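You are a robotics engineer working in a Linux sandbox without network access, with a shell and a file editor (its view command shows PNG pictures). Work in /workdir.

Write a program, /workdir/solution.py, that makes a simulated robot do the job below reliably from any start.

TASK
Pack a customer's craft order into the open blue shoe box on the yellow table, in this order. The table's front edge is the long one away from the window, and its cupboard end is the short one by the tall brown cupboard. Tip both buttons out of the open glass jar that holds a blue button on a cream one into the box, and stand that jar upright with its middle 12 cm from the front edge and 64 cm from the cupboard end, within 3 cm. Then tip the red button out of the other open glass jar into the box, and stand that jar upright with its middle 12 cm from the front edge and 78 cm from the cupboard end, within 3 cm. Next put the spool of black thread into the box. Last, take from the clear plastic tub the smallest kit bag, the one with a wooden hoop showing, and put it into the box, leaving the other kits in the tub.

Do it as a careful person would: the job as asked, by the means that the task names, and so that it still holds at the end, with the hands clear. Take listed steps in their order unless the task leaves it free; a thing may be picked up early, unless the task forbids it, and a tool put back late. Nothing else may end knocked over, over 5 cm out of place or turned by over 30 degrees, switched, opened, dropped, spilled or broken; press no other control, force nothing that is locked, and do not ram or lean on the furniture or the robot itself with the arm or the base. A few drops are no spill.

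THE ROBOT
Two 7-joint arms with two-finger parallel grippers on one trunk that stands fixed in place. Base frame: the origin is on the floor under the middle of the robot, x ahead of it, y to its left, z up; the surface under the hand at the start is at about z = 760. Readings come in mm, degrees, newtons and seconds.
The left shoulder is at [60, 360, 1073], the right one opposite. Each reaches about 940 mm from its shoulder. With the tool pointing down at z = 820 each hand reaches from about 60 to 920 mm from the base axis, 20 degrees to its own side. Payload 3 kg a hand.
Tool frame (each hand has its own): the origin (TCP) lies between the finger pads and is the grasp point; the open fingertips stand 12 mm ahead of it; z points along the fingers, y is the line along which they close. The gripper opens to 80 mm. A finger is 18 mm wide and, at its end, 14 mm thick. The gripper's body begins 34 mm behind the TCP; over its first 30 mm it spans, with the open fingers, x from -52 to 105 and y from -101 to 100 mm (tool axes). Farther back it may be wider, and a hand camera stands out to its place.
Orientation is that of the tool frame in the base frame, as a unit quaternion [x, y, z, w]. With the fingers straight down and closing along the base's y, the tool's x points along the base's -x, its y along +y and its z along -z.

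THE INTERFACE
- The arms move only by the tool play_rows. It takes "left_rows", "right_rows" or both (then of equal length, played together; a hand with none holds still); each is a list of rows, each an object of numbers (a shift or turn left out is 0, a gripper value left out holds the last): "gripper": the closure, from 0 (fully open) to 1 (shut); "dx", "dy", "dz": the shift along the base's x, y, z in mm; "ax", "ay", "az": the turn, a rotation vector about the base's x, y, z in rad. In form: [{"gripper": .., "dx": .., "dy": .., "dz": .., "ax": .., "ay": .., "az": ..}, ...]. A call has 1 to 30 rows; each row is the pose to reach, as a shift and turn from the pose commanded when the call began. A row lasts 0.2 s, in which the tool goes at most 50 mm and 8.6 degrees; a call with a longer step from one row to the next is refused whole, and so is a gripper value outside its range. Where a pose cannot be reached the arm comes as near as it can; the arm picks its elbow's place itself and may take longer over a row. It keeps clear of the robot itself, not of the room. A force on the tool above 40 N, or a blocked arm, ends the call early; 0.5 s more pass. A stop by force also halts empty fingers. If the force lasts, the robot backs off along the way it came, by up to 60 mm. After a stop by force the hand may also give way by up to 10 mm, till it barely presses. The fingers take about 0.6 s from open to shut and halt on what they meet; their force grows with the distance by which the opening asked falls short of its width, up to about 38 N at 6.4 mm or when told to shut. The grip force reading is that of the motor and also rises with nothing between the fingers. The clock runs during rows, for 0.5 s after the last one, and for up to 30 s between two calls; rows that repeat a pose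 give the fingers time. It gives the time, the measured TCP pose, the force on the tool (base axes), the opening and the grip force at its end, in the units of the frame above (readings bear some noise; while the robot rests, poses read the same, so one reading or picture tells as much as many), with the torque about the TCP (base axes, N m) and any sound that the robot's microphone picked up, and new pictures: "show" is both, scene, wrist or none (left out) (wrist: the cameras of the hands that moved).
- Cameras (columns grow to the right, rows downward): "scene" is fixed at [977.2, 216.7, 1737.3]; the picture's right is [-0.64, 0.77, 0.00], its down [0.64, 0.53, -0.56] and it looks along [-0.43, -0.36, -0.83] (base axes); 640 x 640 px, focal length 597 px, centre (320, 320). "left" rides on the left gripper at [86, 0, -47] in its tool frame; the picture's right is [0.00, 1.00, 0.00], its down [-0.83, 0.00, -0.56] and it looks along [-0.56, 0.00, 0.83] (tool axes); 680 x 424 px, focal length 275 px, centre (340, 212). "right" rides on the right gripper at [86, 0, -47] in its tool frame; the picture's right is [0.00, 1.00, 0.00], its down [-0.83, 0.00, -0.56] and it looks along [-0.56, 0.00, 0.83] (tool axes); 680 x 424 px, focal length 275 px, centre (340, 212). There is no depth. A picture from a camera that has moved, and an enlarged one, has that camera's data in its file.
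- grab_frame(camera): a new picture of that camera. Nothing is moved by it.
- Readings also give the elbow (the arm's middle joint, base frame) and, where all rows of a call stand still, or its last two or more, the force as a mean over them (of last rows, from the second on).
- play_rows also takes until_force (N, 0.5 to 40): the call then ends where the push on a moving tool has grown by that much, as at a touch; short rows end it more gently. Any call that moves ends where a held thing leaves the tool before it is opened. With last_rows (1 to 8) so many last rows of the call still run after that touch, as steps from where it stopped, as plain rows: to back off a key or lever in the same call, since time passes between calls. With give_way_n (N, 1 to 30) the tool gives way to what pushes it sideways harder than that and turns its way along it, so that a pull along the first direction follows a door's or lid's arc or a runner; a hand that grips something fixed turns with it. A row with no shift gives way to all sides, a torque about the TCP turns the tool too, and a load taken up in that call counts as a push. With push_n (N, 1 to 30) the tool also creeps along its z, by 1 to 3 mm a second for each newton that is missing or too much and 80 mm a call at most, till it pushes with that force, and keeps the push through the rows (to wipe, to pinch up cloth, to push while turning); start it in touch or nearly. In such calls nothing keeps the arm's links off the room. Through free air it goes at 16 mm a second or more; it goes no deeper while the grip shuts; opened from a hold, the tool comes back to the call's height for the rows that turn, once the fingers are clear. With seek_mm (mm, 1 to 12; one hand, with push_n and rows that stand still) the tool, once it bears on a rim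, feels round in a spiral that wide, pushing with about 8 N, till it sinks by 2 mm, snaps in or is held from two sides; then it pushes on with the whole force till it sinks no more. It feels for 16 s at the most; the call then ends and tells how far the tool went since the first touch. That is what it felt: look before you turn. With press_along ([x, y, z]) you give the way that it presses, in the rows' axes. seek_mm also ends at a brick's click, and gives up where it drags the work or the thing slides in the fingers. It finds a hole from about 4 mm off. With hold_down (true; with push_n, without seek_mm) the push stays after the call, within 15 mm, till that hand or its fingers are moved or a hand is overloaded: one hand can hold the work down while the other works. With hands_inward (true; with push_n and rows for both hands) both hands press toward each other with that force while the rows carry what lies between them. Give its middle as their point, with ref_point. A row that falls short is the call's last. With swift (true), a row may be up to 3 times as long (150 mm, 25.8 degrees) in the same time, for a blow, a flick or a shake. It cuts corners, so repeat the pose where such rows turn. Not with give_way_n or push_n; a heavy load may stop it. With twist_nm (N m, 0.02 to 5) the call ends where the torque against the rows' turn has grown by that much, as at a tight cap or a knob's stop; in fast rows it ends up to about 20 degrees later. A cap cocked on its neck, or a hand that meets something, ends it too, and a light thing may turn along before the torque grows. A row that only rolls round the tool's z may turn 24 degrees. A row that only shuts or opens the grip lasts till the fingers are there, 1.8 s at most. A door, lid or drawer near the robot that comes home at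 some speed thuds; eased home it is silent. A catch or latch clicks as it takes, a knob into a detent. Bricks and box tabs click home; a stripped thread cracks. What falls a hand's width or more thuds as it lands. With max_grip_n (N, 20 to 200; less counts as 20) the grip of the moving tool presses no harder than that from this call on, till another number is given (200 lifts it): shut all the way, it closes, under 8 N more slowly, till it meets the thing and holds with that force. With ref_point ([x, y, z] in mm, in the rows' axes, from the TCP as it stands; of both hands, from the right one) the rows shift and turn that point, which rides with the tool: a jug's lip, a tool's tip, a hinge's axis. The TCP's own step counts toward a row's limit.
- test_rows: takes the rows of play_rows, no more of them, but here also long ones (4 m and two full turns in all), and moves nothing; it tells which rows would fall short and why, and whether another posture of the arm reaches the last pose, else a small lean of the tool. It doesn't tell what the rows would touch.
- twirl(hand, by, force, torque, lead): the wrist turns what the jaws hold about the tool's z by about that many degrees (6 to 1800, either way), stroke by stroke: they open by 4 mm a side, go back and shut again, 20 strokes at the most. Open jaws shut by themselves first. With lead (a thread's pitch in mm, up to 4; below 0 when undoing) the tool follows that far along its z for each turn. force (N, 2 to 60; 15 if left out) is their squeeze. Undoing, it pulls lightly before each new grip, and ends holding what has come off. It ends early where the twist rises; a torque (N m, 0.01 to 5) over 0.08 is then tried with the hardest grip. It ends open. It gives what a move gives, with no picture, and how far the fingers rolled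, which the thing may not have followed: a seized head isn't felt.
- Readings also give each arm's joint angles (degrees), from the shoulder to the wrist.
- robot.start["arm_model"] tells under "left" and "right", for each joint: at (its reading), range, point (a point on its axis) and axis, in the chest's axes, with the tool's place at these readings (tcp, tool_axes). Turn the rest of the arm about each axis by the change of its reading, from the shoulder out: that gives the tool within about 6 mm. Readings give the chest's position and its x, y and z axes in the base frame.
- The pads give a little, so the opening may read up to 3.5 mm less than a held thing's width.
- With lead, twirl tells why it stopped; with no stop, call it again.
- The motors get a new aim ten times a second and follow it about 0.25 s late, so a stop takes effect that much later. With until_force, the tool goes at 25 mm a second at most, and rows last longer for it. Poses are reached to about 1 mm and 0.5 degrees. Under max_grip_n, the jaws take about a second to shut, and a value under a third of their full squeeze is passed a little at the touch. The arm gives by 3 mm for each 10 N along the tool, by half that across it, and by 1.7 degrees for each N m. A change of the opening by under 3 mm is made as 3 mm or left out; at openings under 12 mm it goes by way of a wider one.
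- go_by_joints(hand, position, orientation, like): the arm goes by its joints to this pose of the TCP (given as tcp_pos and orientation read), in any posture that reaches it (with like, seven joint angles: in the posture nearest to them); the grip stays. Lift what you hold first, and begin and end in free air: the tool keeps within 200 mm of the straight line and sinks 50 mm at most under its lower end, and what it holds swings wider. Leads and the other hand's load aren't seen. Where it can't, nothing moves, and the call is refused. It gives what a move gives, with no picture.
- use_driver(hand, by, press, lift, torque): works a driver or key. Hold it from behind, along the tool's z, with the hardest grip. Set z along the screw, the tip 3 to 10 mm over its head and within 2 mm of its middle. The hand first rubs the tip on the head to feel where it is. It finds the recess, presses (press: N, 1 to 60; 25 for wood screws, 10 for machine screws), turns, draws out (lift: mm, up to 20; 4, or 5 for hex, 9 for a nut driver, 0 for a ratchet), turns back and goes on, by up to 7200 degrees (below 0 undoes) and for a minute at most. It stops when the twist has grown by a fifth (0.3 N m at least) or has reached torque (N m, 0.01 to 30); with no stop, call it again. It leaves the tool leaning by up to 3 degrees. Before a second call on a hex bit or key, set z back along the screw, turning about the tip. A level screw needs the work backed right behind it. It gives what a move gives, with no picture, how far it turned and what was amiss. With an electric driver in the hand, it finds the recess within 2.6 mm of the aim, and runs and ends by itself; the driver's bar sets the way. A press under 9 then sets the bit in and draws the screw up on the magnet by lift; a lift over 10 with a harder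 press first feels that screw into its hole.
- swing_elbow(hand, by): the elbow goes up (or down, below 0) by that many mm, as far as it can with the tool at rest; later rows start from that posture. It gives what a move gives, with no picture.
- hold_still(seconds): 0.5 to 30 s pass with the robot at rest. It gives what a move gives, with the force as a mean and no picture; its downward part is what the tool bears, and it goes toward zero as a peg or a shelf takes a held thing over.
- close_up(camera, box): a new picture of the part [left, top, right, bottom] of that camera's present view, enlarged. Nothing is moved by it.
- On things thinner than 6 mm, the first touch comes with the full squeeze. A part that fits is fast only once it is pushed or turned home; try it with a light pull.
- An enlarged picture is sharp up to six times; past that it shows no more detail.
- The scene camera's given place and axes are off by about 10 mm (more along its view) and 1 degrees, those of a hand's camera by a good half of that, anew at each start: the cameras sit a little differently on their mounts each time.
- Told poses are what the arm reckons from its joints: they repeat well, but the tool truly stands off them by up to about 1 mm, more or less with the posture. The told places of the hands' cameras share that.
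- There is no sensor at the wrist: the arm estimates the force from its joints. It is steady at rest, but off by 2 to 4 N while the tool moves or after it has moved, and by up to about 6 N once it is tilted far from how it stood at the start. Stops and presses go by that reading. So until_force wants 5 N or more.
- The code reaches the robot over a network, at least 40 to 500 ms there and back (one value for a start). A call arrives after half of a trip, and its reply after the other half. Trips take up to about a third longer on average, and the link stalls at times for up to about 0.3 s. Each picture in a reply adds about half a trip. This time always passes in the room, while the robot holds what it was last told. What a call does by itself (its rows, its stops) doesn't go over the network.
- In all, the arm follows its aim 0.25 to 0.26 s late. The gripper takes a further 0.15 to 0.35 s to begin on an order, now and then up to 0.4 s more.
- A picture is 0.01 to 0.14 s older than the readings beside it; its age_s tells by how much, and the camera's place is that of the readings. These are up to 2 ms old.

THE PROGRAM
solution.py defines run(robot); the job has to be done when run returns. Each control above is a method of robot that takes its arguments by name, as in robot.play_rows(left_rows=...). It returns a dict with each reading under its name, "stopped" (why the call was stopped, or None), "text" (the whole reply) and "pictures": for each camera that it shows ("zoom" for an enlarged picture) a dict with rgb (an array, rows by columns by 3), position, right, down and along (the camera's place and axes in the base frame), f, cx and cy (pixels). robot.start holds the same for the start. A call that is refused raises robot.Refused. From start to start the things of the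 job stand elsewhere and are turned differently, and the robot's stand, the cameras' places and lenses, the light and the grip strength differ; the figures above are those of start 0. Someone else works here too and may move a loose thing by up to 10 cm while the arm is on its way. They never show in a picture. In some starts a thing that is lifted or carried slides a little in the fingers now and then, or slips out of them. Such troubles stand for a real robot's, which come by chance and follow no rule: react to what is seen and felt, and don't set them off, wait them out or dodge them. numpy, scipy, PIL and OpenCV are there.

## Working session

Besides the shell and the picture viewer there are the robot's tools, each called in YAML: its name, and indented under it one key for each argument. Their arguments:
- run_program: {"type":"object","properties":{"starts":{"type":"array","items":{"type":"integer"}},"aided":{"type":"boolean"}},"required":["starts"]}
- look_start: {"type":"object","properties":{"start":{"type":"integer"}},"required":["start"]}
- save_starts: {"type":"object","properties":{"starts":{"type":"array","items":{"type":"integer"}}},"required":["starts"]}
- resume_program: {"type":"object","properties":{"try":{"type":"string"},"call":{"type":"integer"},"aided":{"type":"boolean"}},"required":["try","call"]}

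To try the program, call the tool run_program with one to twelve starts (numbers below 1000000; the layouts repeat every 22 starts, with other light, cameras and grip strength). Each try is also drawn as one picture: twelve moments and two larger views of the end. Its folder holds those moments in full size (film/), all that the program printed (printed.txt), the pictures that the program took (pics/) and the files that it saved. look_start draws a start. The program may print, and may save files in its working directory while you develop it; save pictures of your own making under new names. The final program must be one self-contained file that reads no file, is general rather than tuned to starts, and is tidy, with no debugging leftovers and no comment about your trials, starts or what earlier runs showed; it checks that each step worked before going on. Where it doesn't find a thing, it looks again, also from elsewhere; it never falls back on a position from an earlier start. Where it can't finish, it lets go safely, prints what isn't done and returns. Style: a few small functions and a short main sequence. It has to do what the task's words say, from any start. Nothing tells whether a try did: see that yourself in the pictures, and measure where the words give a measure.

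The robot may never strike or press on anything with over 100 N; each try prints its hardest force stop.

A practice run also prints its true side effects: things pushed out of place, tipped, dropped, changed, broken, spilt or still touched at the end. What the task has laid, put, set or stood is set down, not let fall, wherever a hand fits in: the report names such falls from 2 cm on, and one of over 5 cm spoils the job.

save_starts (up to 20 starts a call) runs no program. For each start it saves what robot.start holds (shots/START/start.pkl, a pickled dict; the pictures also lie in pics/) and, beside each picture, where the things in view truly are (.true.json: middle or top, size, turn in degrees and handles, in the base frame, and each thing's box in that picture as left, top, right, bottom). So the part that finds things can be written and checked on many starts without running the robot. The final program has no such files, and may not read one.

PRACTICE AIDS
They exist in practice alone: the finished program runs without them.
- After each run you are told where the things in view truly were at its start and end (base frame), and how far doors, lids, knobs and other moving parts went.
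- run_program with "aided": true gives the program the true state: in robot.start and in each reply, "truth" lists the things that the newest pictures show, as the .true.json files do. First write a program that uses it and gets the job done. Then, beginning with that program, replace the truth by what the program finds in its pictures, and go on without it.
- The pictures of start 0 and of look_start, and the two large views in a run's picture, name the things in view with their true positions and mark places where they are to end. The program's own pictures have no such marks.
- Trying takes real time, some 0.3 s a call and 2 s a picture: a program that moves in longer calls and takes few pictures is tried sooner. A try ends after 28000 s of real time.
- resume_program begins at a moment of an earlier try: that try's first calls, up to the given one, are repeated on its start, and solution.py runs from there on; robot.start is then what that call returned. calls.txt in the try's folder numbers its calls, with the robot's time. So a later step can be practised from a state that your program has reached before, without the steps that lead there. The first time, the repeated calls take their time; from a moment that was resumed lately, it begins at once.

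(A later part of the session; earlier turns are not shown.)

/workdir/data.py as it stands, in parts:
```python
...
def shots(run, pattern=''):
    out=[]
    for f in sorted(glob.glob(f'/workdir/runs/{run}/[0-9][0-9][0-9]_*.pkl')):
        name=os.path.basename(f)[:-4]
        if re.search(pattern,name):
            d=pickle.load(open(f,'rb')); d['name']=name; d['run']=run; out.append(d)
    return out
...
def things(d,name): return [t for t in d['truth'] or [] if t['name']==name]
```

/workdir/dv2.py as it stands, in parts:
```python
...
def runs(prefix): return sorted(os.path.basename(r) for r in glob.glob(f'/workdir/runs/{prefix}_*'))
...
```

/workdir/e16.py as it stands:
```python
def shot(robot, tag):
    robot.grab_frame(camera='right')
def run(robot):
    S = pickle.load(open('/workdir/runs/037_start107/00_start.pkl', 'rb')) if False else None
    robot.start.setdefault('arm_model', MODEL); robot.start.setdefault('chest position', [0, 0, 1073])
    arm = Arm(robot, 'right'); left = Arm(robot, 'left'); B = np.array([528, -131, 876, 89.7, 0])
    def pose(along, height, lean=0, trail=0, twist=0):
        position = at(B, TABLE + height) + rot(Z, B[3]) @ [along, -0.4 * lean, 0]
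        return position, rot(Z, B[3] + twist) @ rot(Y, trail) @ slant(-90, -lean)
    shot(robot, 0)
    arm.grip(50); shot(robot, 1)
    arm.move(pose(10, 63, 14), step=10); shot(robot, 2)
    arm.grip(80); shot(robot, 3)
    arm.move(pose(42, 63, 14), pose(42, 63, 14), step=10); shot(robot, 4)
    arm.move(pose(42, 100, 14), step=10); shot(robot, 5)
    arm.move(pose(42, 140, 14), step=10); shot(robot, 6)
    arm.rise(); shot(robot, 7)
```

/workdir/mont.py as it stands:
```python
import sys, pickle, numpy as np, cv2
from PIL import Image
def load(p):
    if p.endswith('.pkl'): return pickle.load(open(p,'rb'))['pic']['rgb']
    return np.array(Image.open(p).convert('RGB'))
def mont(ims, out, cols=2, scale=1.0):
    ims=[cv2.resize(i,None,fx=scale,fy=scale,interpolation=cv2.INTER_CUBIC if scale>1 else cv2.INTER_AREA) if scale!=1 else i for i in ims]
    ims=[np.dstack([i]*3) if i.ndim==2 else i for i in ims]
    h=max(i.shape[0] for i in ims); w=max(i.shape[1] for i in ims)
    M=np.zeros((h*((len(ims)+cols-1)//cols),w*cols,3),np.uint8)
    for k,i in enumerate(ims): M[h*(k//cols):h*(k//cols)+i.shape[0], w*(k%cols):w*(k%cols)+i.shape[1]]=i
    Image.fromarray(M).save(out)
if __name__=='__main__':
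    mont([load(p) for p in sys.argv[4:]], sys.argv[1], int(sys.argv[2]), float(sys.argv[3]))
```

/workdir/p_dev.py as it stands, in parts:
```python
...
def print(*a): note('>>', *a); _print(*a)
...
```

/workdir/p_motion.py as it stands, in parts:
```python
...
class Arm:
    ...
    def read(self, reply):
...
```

View /workdir/v/a.png

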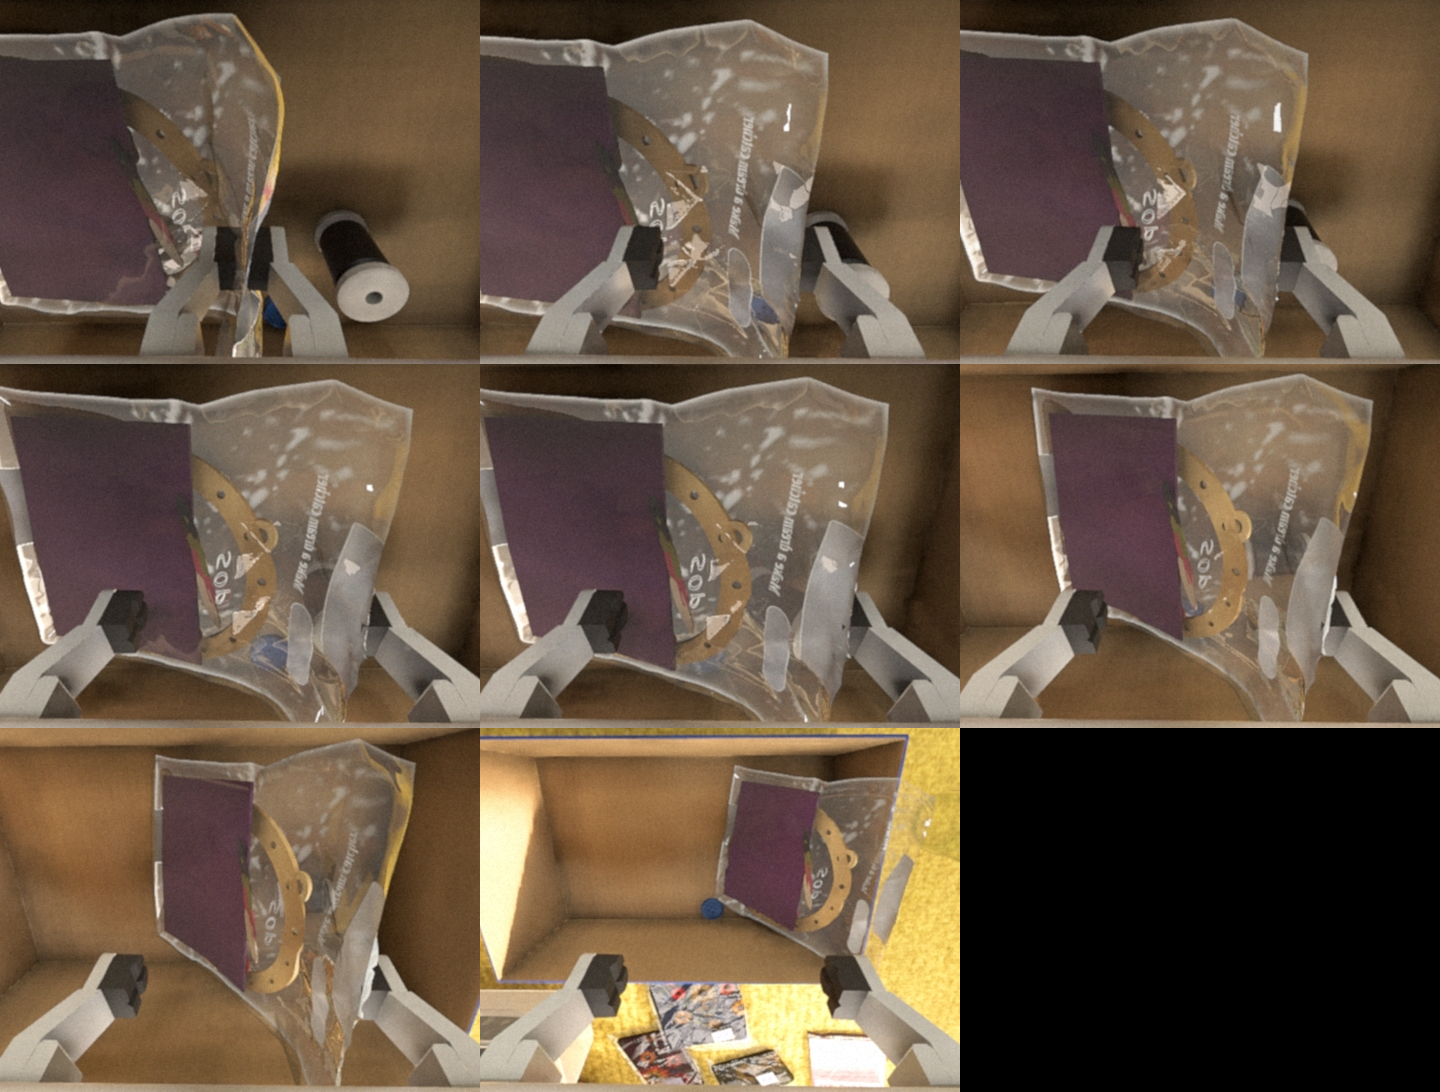

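```bash
cd /workdir; cat > mk16.py <<'E'
import sys
head=open('e16.py').read().split("    shot(robot, 0)")[0]
body=''.join(f"    {s}; shot(robot, 0)\n" for s in sys.argv[1:])
open('solution.py','w').write(''.join(open(f).read() for f in('p_motion.py','p_see.py','p_job.py','m_tmp.py'))+head+body+open('p_dev.py').read())
E
cat > sh16.py <<'E'
from dv2 import *
import sys
r=runs(sys.argv[1])[0]; S=shots(r,'')
for d in S: print(d['name'],d['p'].round(),d['gap'],[t['centre'] for t in things(d,'dream catcher kit')+things(d,'thread spool')])
mont([d['pic']['rgb'][60:424,100:580] for d in S],'v/a.png',4,.65)
E
python mk16.py "arm.grip(50); arm.move(pose(10, 63, 14), step=10); arm.grip(80); arm.move(pose(42, 63, 14), pose(42, 63, 14), step=10)" "arm.move(pose(42, 85, 14), step=10)" "arm.move(pose(15, 100, 14), step=10)" "arm.move(pose(-10, 110, 14), step=10)" "arm.move(pose(-30, 120, 14), step=10)" "arm.move(pose(-50, 130, 14), step=10)" "arm.move(pose(-50, 160, 14), step=10)" "arm.rise()"
```

```text
(no output)
```

resume_program:
  try: "037_start107"
  call: 122
  aided: true

```text
start 107: the program ran to its end; ended at 246 s after 19 calls; force stops 0; side effects: kit dream catcher was dropped, not set down; dream catcher kit was let fall 7 cm into its place; picture: runs/039_start107/film.png
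truly, at the start (base frame, mm): tall jam jar middle [650.0, 170.0, 804.0], turned -90.0 degrees; shoe box middle [530.0, -130.0, 818.0], turned -90.0 degrees; coat button middle [650.0, 170.0, 771.0], turned -90.0 degrees; yellow table top [550.0, 370.0, 760.0], turned -90.0 degrees; tall jam jar middle [690.0, 300.0, 804.0], turned -90.0 degrees; coat button middle [690.0, 300.0, 766.0], turned -90.0 degrees; thread spool middle [787.0, -8.0, 781.0], turned -101.0 degrees; stock shoe box top [530.0, -130.0, 764.0], turned -90.0 degrees; dream catcher kit middle [759.0, -364.0, 860.0], turned -90.0 degrees
truly, at the end (base frame, mm): tall jam jar middle [504.0, 147.0, 804.0], turned -91.0 degrees; shoe box middle [530.0, -130.0, 818.0], turned -90.0 degrees; coat button middle [607.0, -103.0, 766.0], turned -28.0 degrees; yellow table top [550.0, 370.0, 760.0], turned -90.0 degrees; tall jam jar middle [507.0, 282.0, 804.0], turned -90.0 degrees; coat button middle [562.0, -99.0, 766.0], turned -55.0 degrees; thread spool middle [549.0, -45.0, 778.0], turned -174.0 degrees; stock shoe box top [530.0, -130.0, 764.0], turned -90.0 degrees; dream catcher kit middle [540.0, -65.0, 789.0]; navy fabric pack middle [763.0, -118.0, 773.0], turned -85.0 degrees; colouring kit middle [813.0, -333.0, 891.0], turned -91.0 degrees; scratch art kit middle [783.0, -368.0, 867.0], turned -91.0 degrees; clear plastic tub middle [783.0, -367.0, 809.0], turned -90.0 degrees; lolly stick kit middle [829.0, -370.0, 871.0], turned -89.0 degrees; red fabric pack middle [875.0, -185.0, 766.0], turned -72.0 degrees
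```

```bash
cd /workdir; python sh16.py 039
```

```text
005_run-shot [533. -89. 823.] 79.6 [[531.0, -124.0, 794.0], [553.0, -66.0, 789.0]]
007_run-shot [534. -89. 845.] 79.6 [[530.0, -116.0, 804.0], [551.0, -59.0, 789.0]]
009_run-shot [ 534. -117.  860.] 79.6 [[530.0, -127.0, 809.0], [550.0, -42.0, 778.0]]
011_run-shot [ 534. -141.  870.] 79.6 [[530.0, -146.0, 815.0], [550.0, -42.0, 778.0]]
013_run-shot [ 533. -161.  880.] 79.6 [[530.0, -161.0, 821.0], [550.0, -42.0, 778.0]]
015_run-shot [ 534. -181.  890.] 79.6 [[530.0, -177.0, 828.0], [550.0, -42.0, 778.0]]
017_run-shot [ 534. -181.  920.] 79.6 [[530.0, -173.0, 849.0], [550.0, -42.0, 778.0]]
019_run-shot [ 533. -180.  985.] 79.6 [[540.0, -65.0, 789.0], [549.0, -45.0, 778.0]]
```

View /workdir/v/a.png

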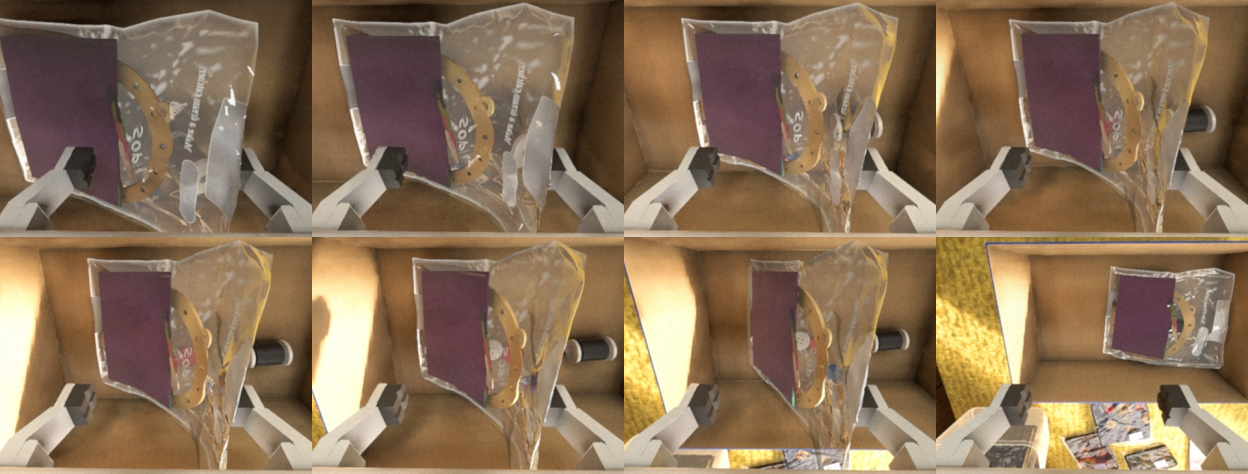

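```bash
cd /workdir; sed -n '/^def lay_kit/,/^def pack_kit/p' $(ls runs/027_*/solution.py | head -1) | tail -14; python - <<'E'
import glob,re,numpy as np
for r in sorted(glob.glob('/workdir/runs/02[2-9]_*')+glob.glob('/workdir/runs/03[0-7]_*')):
    try: L=open(r+'/log.txt').read()
    except: continue
    if 'lay_kit' not in L: continue
    g=re.findall(r'lay_kit play r .*gap=([\d.]+)/([\d.]+)',L)[0]
    b=re.findall(r'SPOT the box \[(.*?)\]',L)[-1]; b=eval(b)
    k=re.findall(r'kit\[(.*?)\]',L)[-1]; k=eval(k)
    a=np.radians(b[3]); d=np.subtract(k[:2],b[:2])
    print(r[-12:].strip('/s'),g[1],round(d@[np.cos(a),np.sin(a)]),k[2],end=' | ')
E
```

```text
    arm.rise(TABLE + 325)
    arm.move(pose(-55, 325, 0, 22), step=20)
    confirm(bench.left, box, 15)
    arc = [pose(147 * np.sin(angle) - 140, 17 + 147 * np.cos(angle), 10.4 * angle, 21 * (1.35 - angle))
           for angle in np.linspace(0.3, 1.35, 7)]
    arm.move(pose(-65, 260, 0, 22), pose(-95, 185, 0, 22), *arc, step=20)
    arm.glide(pose(5, 22, 16, 0), step=6, until_force=8)
    arm.grip(80)
    arm.move(pose(5, 140, 16, 0), step=15)
    bench.kit.pose = np.r_[pose(-80, 20, 0, 0)[0], box.pose[3], 0]


def pack_kit(bench):
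022_start11 22.1 6 788 | 022_start14 23.7 -15 774 | 022_start15 40.4 -24 774 | 022_start16 32.3 4 778 | 022_start17 20.4 40 783 | 022_start3 30.9 -18 774 | 022_start6 22.9 -20 774 | 022_start7 24.0 -18 774 | 023_start0 38.0 -22 774 | 023_start10 28.3 -25 774 | 023_start11 21.8 -36 775 | 023_start12 3.2 -73 994 | 023_start17 20.9 -68 816 | 023_start18 29.8 72 781 | 023_start19 23.8 -29 774 | 023_start2 8.4 -34 775 | 023_start3 30.7 -31 774 | 023_start9 6.9 -37 775 | 027_start0 37.8 -45 775 | 027_start11 21.7 -38 775 | 027_start12 21.9 -29 775 | 027_start17 21.3 -115 1057 | 027_start3 31.2 70 779 | 027_start7 24.1 79 784 | 028_start1 21.0 -42 774 | 028_start13 32.9 -37 774 | 028_start15 40.1 -34 775 | 028_start17 20.6 -56 785 | 028_start18 29.9 -34 774 | 028_start3 30.8 -40 797 | 028_start5 33.7 -32 775 | 028_start7 23.5 -36 774 | 029_start11 0.1 -21 775 | 029_start14 0.1 -38 774 | 029_start16 0.1 -39 774 | 029_start17 0.1 -29 774 | 029_start2 0.1 -29 774 | Traceback (most recent call last):
  File "<stdin>", line 6, in <module>
IndexError: list index out of range
```

```bash
cd /workdir; python mk16.py "arm.grip(50)" "arm.move(pose(5, 49, 14), step=10); arm.glide(pose(5, 16, 14), step=5, until_force=6)" "arm.grip(80)" "arm.move(pose(5, 45, 14), step=10)" "arm.move(pose(5, 70, 14), step=10)" "arm.move(pose(5, 100, 14), step=10)" 
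```

```text
(no output)
```

resume_program:
  try: "037_start107"
  call: 122
  aided: true

```text
start 107: the program ran to its end; ended at 241 s after 13 calls; force stops 0; side effects: kit dream catcher is still touched; picture: runs/040_start107/film.png
truly, at the start (base frame, mm): tall jam jar middle [650.0, 170.0, 804.0], turned -90.0 degrees; shoe box middle [530.0, -130.0, 818.0], turned -90.0 degrees; coat button middle [650.0, 170.0, 771.0], turned -90.0 degrees; yellow table top [550.0, 370.0, 760.0], turned -90.0 degrees; tall jam jar middle [690.0, 300.0, 804.0], turned -90.0 degrees; coat button middle [690.0, 300.0, 766.0], turned -90.0 degrees; thread spool middle [787.0, -8.0, 781.0], turned -101.0 degrees; stock shoe box top [530.0, -130.0, 764.0], turned -90.0 degrees; dream catcher kit middle [759.0, -364.0, 860.0], turned -90.0 degrees
truly, at the end (base frame, mm): tall jam jar middle [504.0, 147.0, 804.0], turned -91.0 degrees; shoe box middle [530.0, -130.0, 818.0], turned -90.0 degrees; coat button middle [607.0, -103.0, 766.0], turned -28.0 degrees; yellow table top [550.0, 370.0, 760.0], turned -90.0 degrees; tall jam jar middle [507.0, 282.0, 804.0], turned -90.0 degrees; coat button middle [559.0, -136.0, 766.0], turned -45.0 degrees; thread spool middle [556.0, -65.0, 785.0], turned -73.0 degrees; stock shoe box top [530.0, -130.0, 764.0], turned -90.0 degrees; dream catcher kit middle [531.0, -146.0, 812.0]; navy fabric pack middle [763.0, -118.0, 773.0], turned -85.0 degrees; scratch art kit middle [783.0, -368.0, 867.0], turned -91.0 degrees; colouring kit middle [813.0, -333.0, 891.0], turned -91.0 degrees; clear plastic tub middle [783.0, -367.0, 809.0], turned -90.0 degrees; red fabric pack middle [875.0,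 -185.0, 766.0], turned -72.0 degrees; lolly stick kit middle [829.0, -370.0, 871.0], turned -89.0 degrees; olive fabric pack middle [915.0, -34.0, 766.0], turned -68.0 degrees
```

```bash
cd /workdir; sed -i 's/,4,.65)/,3,.9)/' sh16.py; python sh16.py 040; cut -c1-150 runs/040*/log.txt | grep play
```

```text
002_run-shot [ 533. -128.  809.] 49.6 [[531.0, -176.0, 787.0], [553.0, -76.0, 785.0]]
005_run-shot [ 534. -125.  803.] 49.6 [[531.0, -175.0, 785.0], [553.0, -76.0, 785.0]]
007_run-shot [ 534. -126.  803.] 79.6 [[531.0, -163.0, 784.0], [556.0, -65.0, 785.0]]
009_run-shot [ 534. -126.  805.] 79.6 [[531.0, -163.0, 785.0], [556.0, -65.0, 785.0]]
011_run-shot [ 534. -126.  830.] 79.6 [[531.0, -157.0, 796.0], [556.0, -65.0, 785.0]]
013_run-shot [ 534. -126.  860.] 79.6 [[531.0, -146.0, 812.0], [556.0, -65.0, 785.0]]
#1 run-run play r t=233.7 p=[533,-128,809] Fz=-0.7 gap=49.6/0.1 q=[3,29,21,121,-6,44,29] 
#3 run-run play r t=234.5 p=[534,-127,809] Fz=-1.4 gap=49.6/0.2 q=[3,29,21,121,-6,44,28] 
#4 run-run play r t=235.8 p=[534,-125,803] Fz=1.0 gap=49.6/0.1 q=[3,30,21,121,-6,43,28] stopped in row 3 (right hand): the force on the tool changed b
#6 run-run play r t=237.0 p=[534,-126,803] Fz=0.4 gap=79.6/0.0 q=[3,30,21,121,-6,43,28] 
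#8 run-run play r t=237.8 p=[534,-126,805] Fz=0.8 gap=79.6/0.1 q=[3,29,21,121,-7,43,29] 
#10 run-run play r t=239.1 p=[534,-126,830] Fz=0.1 gap=79.6/0.1 q=[2,26,22,121,-5,46,28] 
#12 run-run play r t=240.5 p=[534,-126,860] Fz=-1.3 gap=79.6/0.0 q=[2,22,23,121,-3,49,28] 
```

View /workdir/v/a.png

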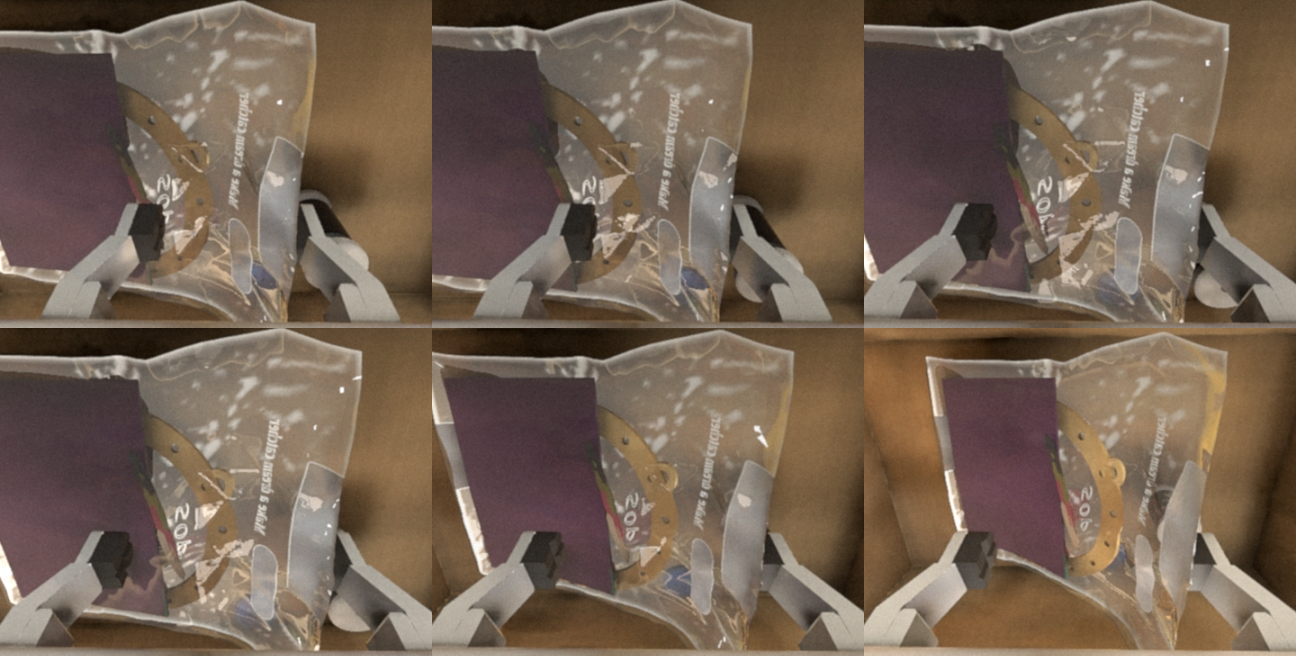

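```bash
cd /workdir; python mk16.py "arm.grip(50); arm.move(pose(10, 63, 14), step=10); arm.grip(80)" "arm.move(pose(10, 65, 8, twist=20))" "arm.move(pose(10, 70, 5, twist=35))" "arm.move(pose(10, 85, 0, twist=50))" "arm.move(pose(10, 88, 0, twist=70))" "arm.move(pose(10, 88, 0, twist=90))" "arm.move(pose(10, 110, 0, twist=90))"
```

```text
(no output)
```

resume_program:
  try: "037_start107"
  call: 122
  aided: true

```text
start 107: the program ran to its end; ended at 243 s after 16 calls; force stops 0; side effects: kit dream catcher is still touched; picture: runs/041_start107/film.png
truly, at the start (base frame, mm): tall jam jar middle [650.0, 170.0, 804.0], turned -90.0 degrees; shoe box middle [530.0, -130.0, 818.0], turned -90.0 degrees; coat button middle [650.0, 170.0, 771.0], turned -90.0 degrees; yellow table top [550.0, 370.0, 760.0], turned -90.0 degrees; tall jam jar middle [690.0, 300.0, 804.0], turned -90.0 degrees; coat button middle [690.0, 300.0, 766.0], turned -90.0 degrees; thread spool middle [787.0, -8.0, 781.0], turned -101.0 degrees; stock shoe box top [530.0, -130.0, 764.0], turned -90.0 degrees; dream catcher kit middle [759.0, -364.0, 860.0], turned -90.0 degrees
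truly, at the end (base frame, mm): tall jam jar middle [504.0, 147.0, 804.0], turned -91.0 degrees; shoe box middle [529.0, -131.0, 818.0], turned -90.0 degrees; coat button middle [606.0, -103.0, 766.0], turned -28.0 degrees; yellow table top [550.0, 370.0, 760.0], turned -90.0 degrees; tall jam jar middle [507.0, 282.0, 804.0], turned -90.0 degrees; coat button middle [557.0, -142.0, 766.0], turned -43.0 degrees; thread spool middle [552.0, -76.0, 785.0], turned -76.0 degrees; stock shoe box top [529.0, -131.0, 764.0], turned -90.0 degrees; dream catcher kit middle [530.0, -166.0, 819.0]; navy fabric pack middle [763.0, -118.0, 773.0], turned -85.0 degrees; scratch art kit middle [783.0, -368.0, 867.0], turned -91.0 degrees; colouring kit middle [813.0, -333.0, 891.0], turned -91.0 degrees; clear plastic tub middle [783.0, -367.0, 809.0], turned -90.0 degrees; red fabric pack middle [875.0, -185.0, 766.0], turned -72.0 degrees; lolly stick kit middle [829.0, -370.0, 871.0], turned -89.0 degrees; olive fabric pack middle [915.0, -34.0, 766.0], turned -68.0 degrees
```

```bash
cd /workdir; sed -i 's/,3,.9)/,4,.7)/' sh16.py; python sh16.py 041; cut -c1-150 runs/041*/log.txt | grep play
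```

```text
004_run-shot [ 534. -121.  823.] 79.6 [[531.0, -152.0, 792.0], [553.0, -76.0, 785.0]]
006_run-shot [ 531. -121.  825.] 79.6 [[523.0, -153.0, 792.0], [553.0, -76.0, 785.0]]
008_run-shot [ 530. -121.  830.] 79.6 [[521.0, -155.0, 795.0], [553.0, -76.0, 785.0]]
010_run-shot [ 528. -121.  845.] 79.6 [[520.0, -160.0, 805.0], [553.0, -76.0, 785.0]]
012_run-shot [ 528. -121.  849.] 79.6 [[518.0, -163.0, 804.0], [552.0, -76.0, 785.0]]
014_run-shot [ 529. -121.  848.] 79.5 [[529.0, -167.0, 804.0], [552.0, -76.0, 785.0]]
016_run-shot [ 527. -122.  870.] 79.6 [[530.0, -166.0, 819.0], [552.0, -76.0, 785.0]]
#1 run-run play r t=233.7 p=[533,-128,809] Fz=-0.7 gap=49.6/0.1 q=[3,29,21,121,-6,44,29] 
#2 run-run play r t=234.7 p=[534,-121,823] Fz=-1.3 gap=49.6/0.0 q=[3,27,22,121,-5,45,28] 
#3 run-run play r t=235.8 p=[534,-121,823] Fz=-1.3 gap=79.6/0.0 q=[3,27,22,121,-5,45,28] 
#5 run-run play r t=237.2 p=[531,-121,825] Fz=0.0 gap=79.6/0.0 q=[3,25,22,125,-14,39,16] 
#7 run-run play r t=238.3 p=[530,-121,830] Fz=-0.3 gap=79.6/0.1 q=[1,24,24,127,-18,36,5] 
#9 run-run play r t=239.4 p=[528,-121,845] Fz=-2.2 gap=79.6/0.1 q=[-2,21,28,131,-19,31,-9] 
#11 run-run play r t=240.6 p=[528,-121,849] Fz=-0.4 gap=79.6/0.1 q=[-6,21,31,131,-21,31,-27] 
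#13 run-run play r t=241.8 p=[529,-121,848] Fz=0.3 gap=79.5/0.0 q=[-9,22,34,131,-24,32,-45] 
#15 run-run play r t=242.7 p=[527,-122,870] Fz=-0.3 gap=79.6/0.2 q=[-11,19,37,132,-20,34,-47] 
```

View /workdir/v/a.png

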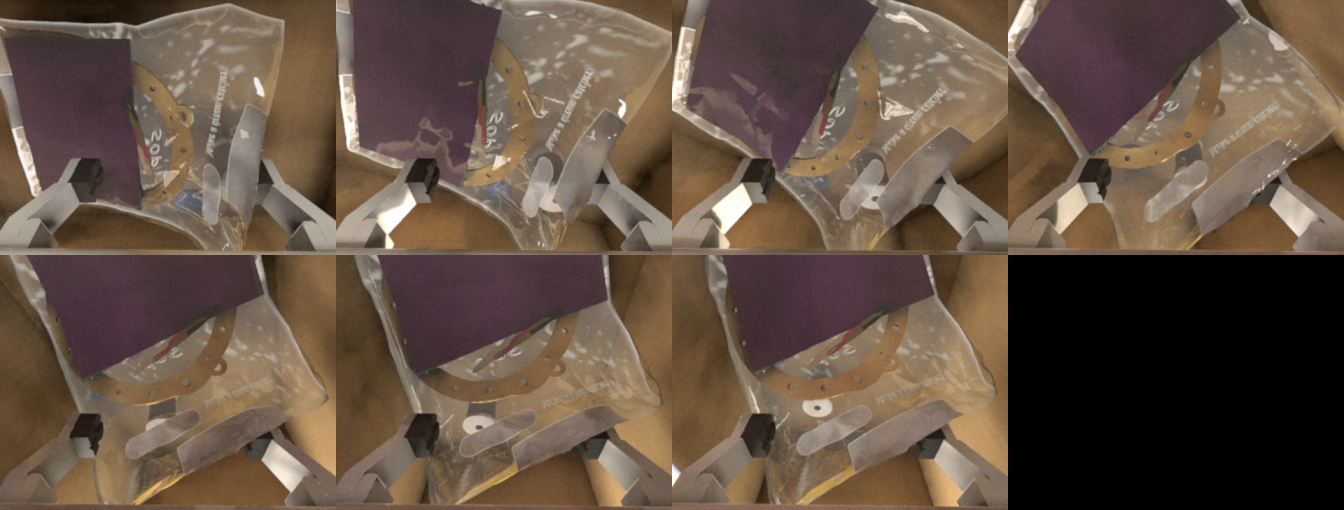

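```bash
cd /workdir; python mk16.py "arm.grip(12)" "arm.move(pose(3, 65, 14), step=6)" "arm.move(pose(3, 80, 14), step=6)" "arm.move(pose(3, 95, 14), step=6)" "arm.move(pose(3, 110, 14), step=6)" "arm.grip(60)"
```

```text
(no output)
```

resume_program:
  try: "037_start107"
  call: 122
  aided: true

```text
start 107: the program ran to its end; ended at 240 s after 12 calls; force stops 0; side effects: kit dream catcher is still touched; picture: runs/042_start107/film.png
truly, at the start (base frame, mm): tall jam jar middle [650.0, 170.0, 804.0], turned -90.0 degrees; shoe box middle [530.0, -130.0, 818.0], turned -90.0 degrees; coat button middle [650.0, 170.0, 771.0], turned -90.0 degrees; yellow table top [550.0, 370.0, 760.0], turned -90.0 degrees; tall jam jar middle [690.0, 300.0, 804.0], turned -90.0 degrees; coat button middle [690.0, 300.0, 766.0], turned -90.0 degrees; thread spool middle [787.0, -8.0, 781.0], turned -101.0 degrees; stock shoe box top [530.0, -130.0, 764.0], turned -90.0 degrees; dream catcher kit middle [759.0, -364.0, 860.0], turned -90.0 degrees
truly, at the end (base frame, mm): tall jam jar middle [504.0, 147.0, 804.0], turned -91.0 degrees; shoe box middle [530.0, -130.0, 818.0], turned -90.0 degrees; coat button middle [607.0, -103.0, 766.0], turned -28.0 degrees; yellow table top [550.0, 370.0, 760.0], turned -90.0 degrees; tall jam jar middle [507.0, 282.0, 804.0], turned -90.0 degrees; coat button middle [558.0, -142.0, 766.0], turned -44.0 degrees; thread spool middle [553.0, -76.0, 785.0], turned -76.0 degrees; stock shoe box top [530.0, -130.0, 764.0], turned -90.0 degrees; dream catcher kit middle [531.0, -153.0, 819.0]; navy fabric pack middle [763.0, -118.0, 773.0], turned -85.0 degrees; scratch art kit middle [783.0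, -368.0, 867.0], turned -91.0 degrees; colouring kit middle [813.0, -333.0, 891.0], turned -91.0 degrees; clear plastic tub middle [783.0, -367.0, 809.0], turned -90.0 degrees; red fabric pack middle [875.0, -185.0, 766.0], turned -72.0 degrees; lolly stick kit middle [829.0, -370.0, 871.0], turned -89.0 degrees; olive fabric pack middle [915.0, -34.0, 766.0], turned -68.0 degrees
```

```bash
cd /workdir; sed -i 's/,4,.7)/,3,.8)/' sh16.py; python sh16.py 042; cp v/a.png v/b.png; python mk16.py "arm.grip(24)" "arm.move(pose(-12, 49, 14), step=10); arm.glide(pose(-12, 16, 14), step=5, until_force=6)" "arm.play([(arm.position, arm.axes)] * 4, push_n=5)" "p = arm.position; arm.play([(p + heading(B[3]) * d, arm.axes) for d in (0, 9, 18, 27, 28, 28)], 80, push_n=5)" "arm.move(pose(16, 60, 14), step=10)" "arm.move(pose(16, 100, 14), step=10)"
```

```text
002_run-shot [ 533. -128.  809.] 11.7 [[531.0, -184.0, 788.0], [553.0, -76.0, 785.0]]
004_run-shot [ 533. -128.  824.] 11.7 [[531.0, -183.0, 796.0], [553.0, -76.0, 785.0]]
006_run-shot [ 534. -128.  841.] 11.6 [[531.0, -181.0, 805.0], [553.0, -76.0, 785.0]]
008_run-shot [ 534. -129.  855.] 11.6 [[531.0, -182.0, 810.0], [553.0, -76.0, 785.0]]
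010_run-shot [ 534. -128.  870.] 11.6 [[531.0, -178.0, 820.0], [553.0, -76.0, 785.0]]
012_run-shot [ 533. -128.  869.] 60.3 [[531.0, -153.0, 819.0], [553.0, -76.0, 785.0]]
```

resume_program:
  try: "037_start107"
  call: 122
  aided: true

```text
start 107: the program ran to its end; ended at 244 s after 13 calls; force stops 0; side effects: none; picture: runs/043_start107/film.png
truly, at the start (base frame, mm): tall jam jar middle [650.0, 170.0, 804.0], turned -90.0 degrees; shoe box middle [530.0, -130.0, 818.0], turned -90.0 degrees; coat button middle [650.0, 170.0, 771.0], turned -90.0 degrees; yellow table top [550.0, 370.0, 760.0], turned -90.0 degrees; tall jam jar middle [690.0, 300.0, 804.0], turned -90.0 degrees; coat button middle [690.0, 300.0, 766.0], turned -90.0 degrees; thread spool middle [787.0, -8.0, 781.0], turned -101.0 degrees; stock shoe box top [530.0, -130.0, 764.0], turned -90.0 degrees; dream catcher kit middle [759.0, -364.0, 860.0], turned -90.0 degrees
truly, at the end (base frame, mm): tall jam jar middle [504.0, 147.0, 804.0], turned -91.0 degrees; shoe box middle [530.0, -139.0, 818.0], turned -90.0 degrees; coat button middle [607.0, -111.0, 766.0], turned -28.0 degrees; coat button middle [558.0, -193.0, 766.0], turned -23.0 degrees; yellow table top [550.0, 370.0, 760.0], turned -90.0 degrees; tall jam jar middle [507.0, 282.0, 804.0], turned -90.0 degrees; coat button middle [557.0, -139.0, 766.0], turned -31.0 degrees; thread spool middle [568.0, -33.0, 778.0], turned 152.0 degrees; stock shoe box top [530.0, -139.0, 764.0], turned -90.0 degrees; dream catcher kit middle [529.0, -193.0, 775.0]; navy fabric pack middle [763.0, -118.0, 773.0], turned -85.0 degrees; scratch art kit middle [783.0, -368.0, 867.0], turned -91.0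 degrees; colouring kit middle [813.0, -333.0, 891.0], turned -91.0 degrees; red fabric pack middle [875.0, -185.0, 766.0], turned -72.0 degrees; clear plastic tub middle [783.0, -367.0, 809.0], turned -90.0 degrees; lolly stick kit middle [829.0, -370.0, 871.0], turned -89.0 degrees
```

```bash
cd /workdir; python sh16.py 043; cut -c1-150 runs/043*/log.txt | grep play; python mont.py v/a.png 1 1 v/b.png v/a.png
```

```text
002_run-shot [ 533. -128.  809.] 23.6 [[531.0, -184.0, 787.0], [553.0, -76.0, 785.0]]
005_run-shot [ 533. -142.  783.] 23.7 [[530.0, -191.0, 779.0], [553.0, -76.0, 785.0]]
007_run-shot [ 533. -143.  782.] 23.6 [[530.0, -191.0, 780.0], [553.0, -76.0, 785.0]]
009_run-shot [ 532. -116.  782.] 79.7 [[530.0, -192.0, 775.0], [558.0, -52.0, 789.0]]
011_run-shot [ 534. -115.  818.] 79.9 [[529.0, -193.0, 775.0], [568.0, -33.0, 778.0]]
013_run-shot [ 534. -115.  860.] 79.9 [[529.0, -193.0, 775.0], [568.0, -33.0, 778.0]]
#1 run-run play r t=233.5 p=[533,-128,809] Fz=-0.6 gap=23.6/0.2 q=[3,29,21,121,-6,44,29] 
#3 run-run play r t=234.5 p=[534,-143,809] Fz=-1.3 gap=23.7/0.1 q=[1,28,21,122,-6,44,27] 
#4 run-run play r t=236.7 p=[533,-142,783] Fz=2.9 gap=23.7/0.2 q=[3,31,19,122,-8,40,28] stopped in row 7 (right hand): the force on the tool changed b
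#6 run-run play r t=238.1 p=[533,-143,782] Fz=4.4 gap=23.6/1.1 q=[3,31,19,122,-8,40,28] 
#8 run-run play r t=240.9 p=[532,-116,782] Fz=3.0 gap=79.7/0.1 q=[5,33,20,120,-7,40,30] 
#10 run-run play r t=242.4 p=[534,-115,818] Fz=-0.5 gap=79.9/0.1 q=[4,28,21,120,-6,45,29] 
#12 run-run play r t=244.0 p=[534,-115,860] Fz=-0.4 gap=79.9/0.0 q=[3,23,22,120,-3,50,28] 
```

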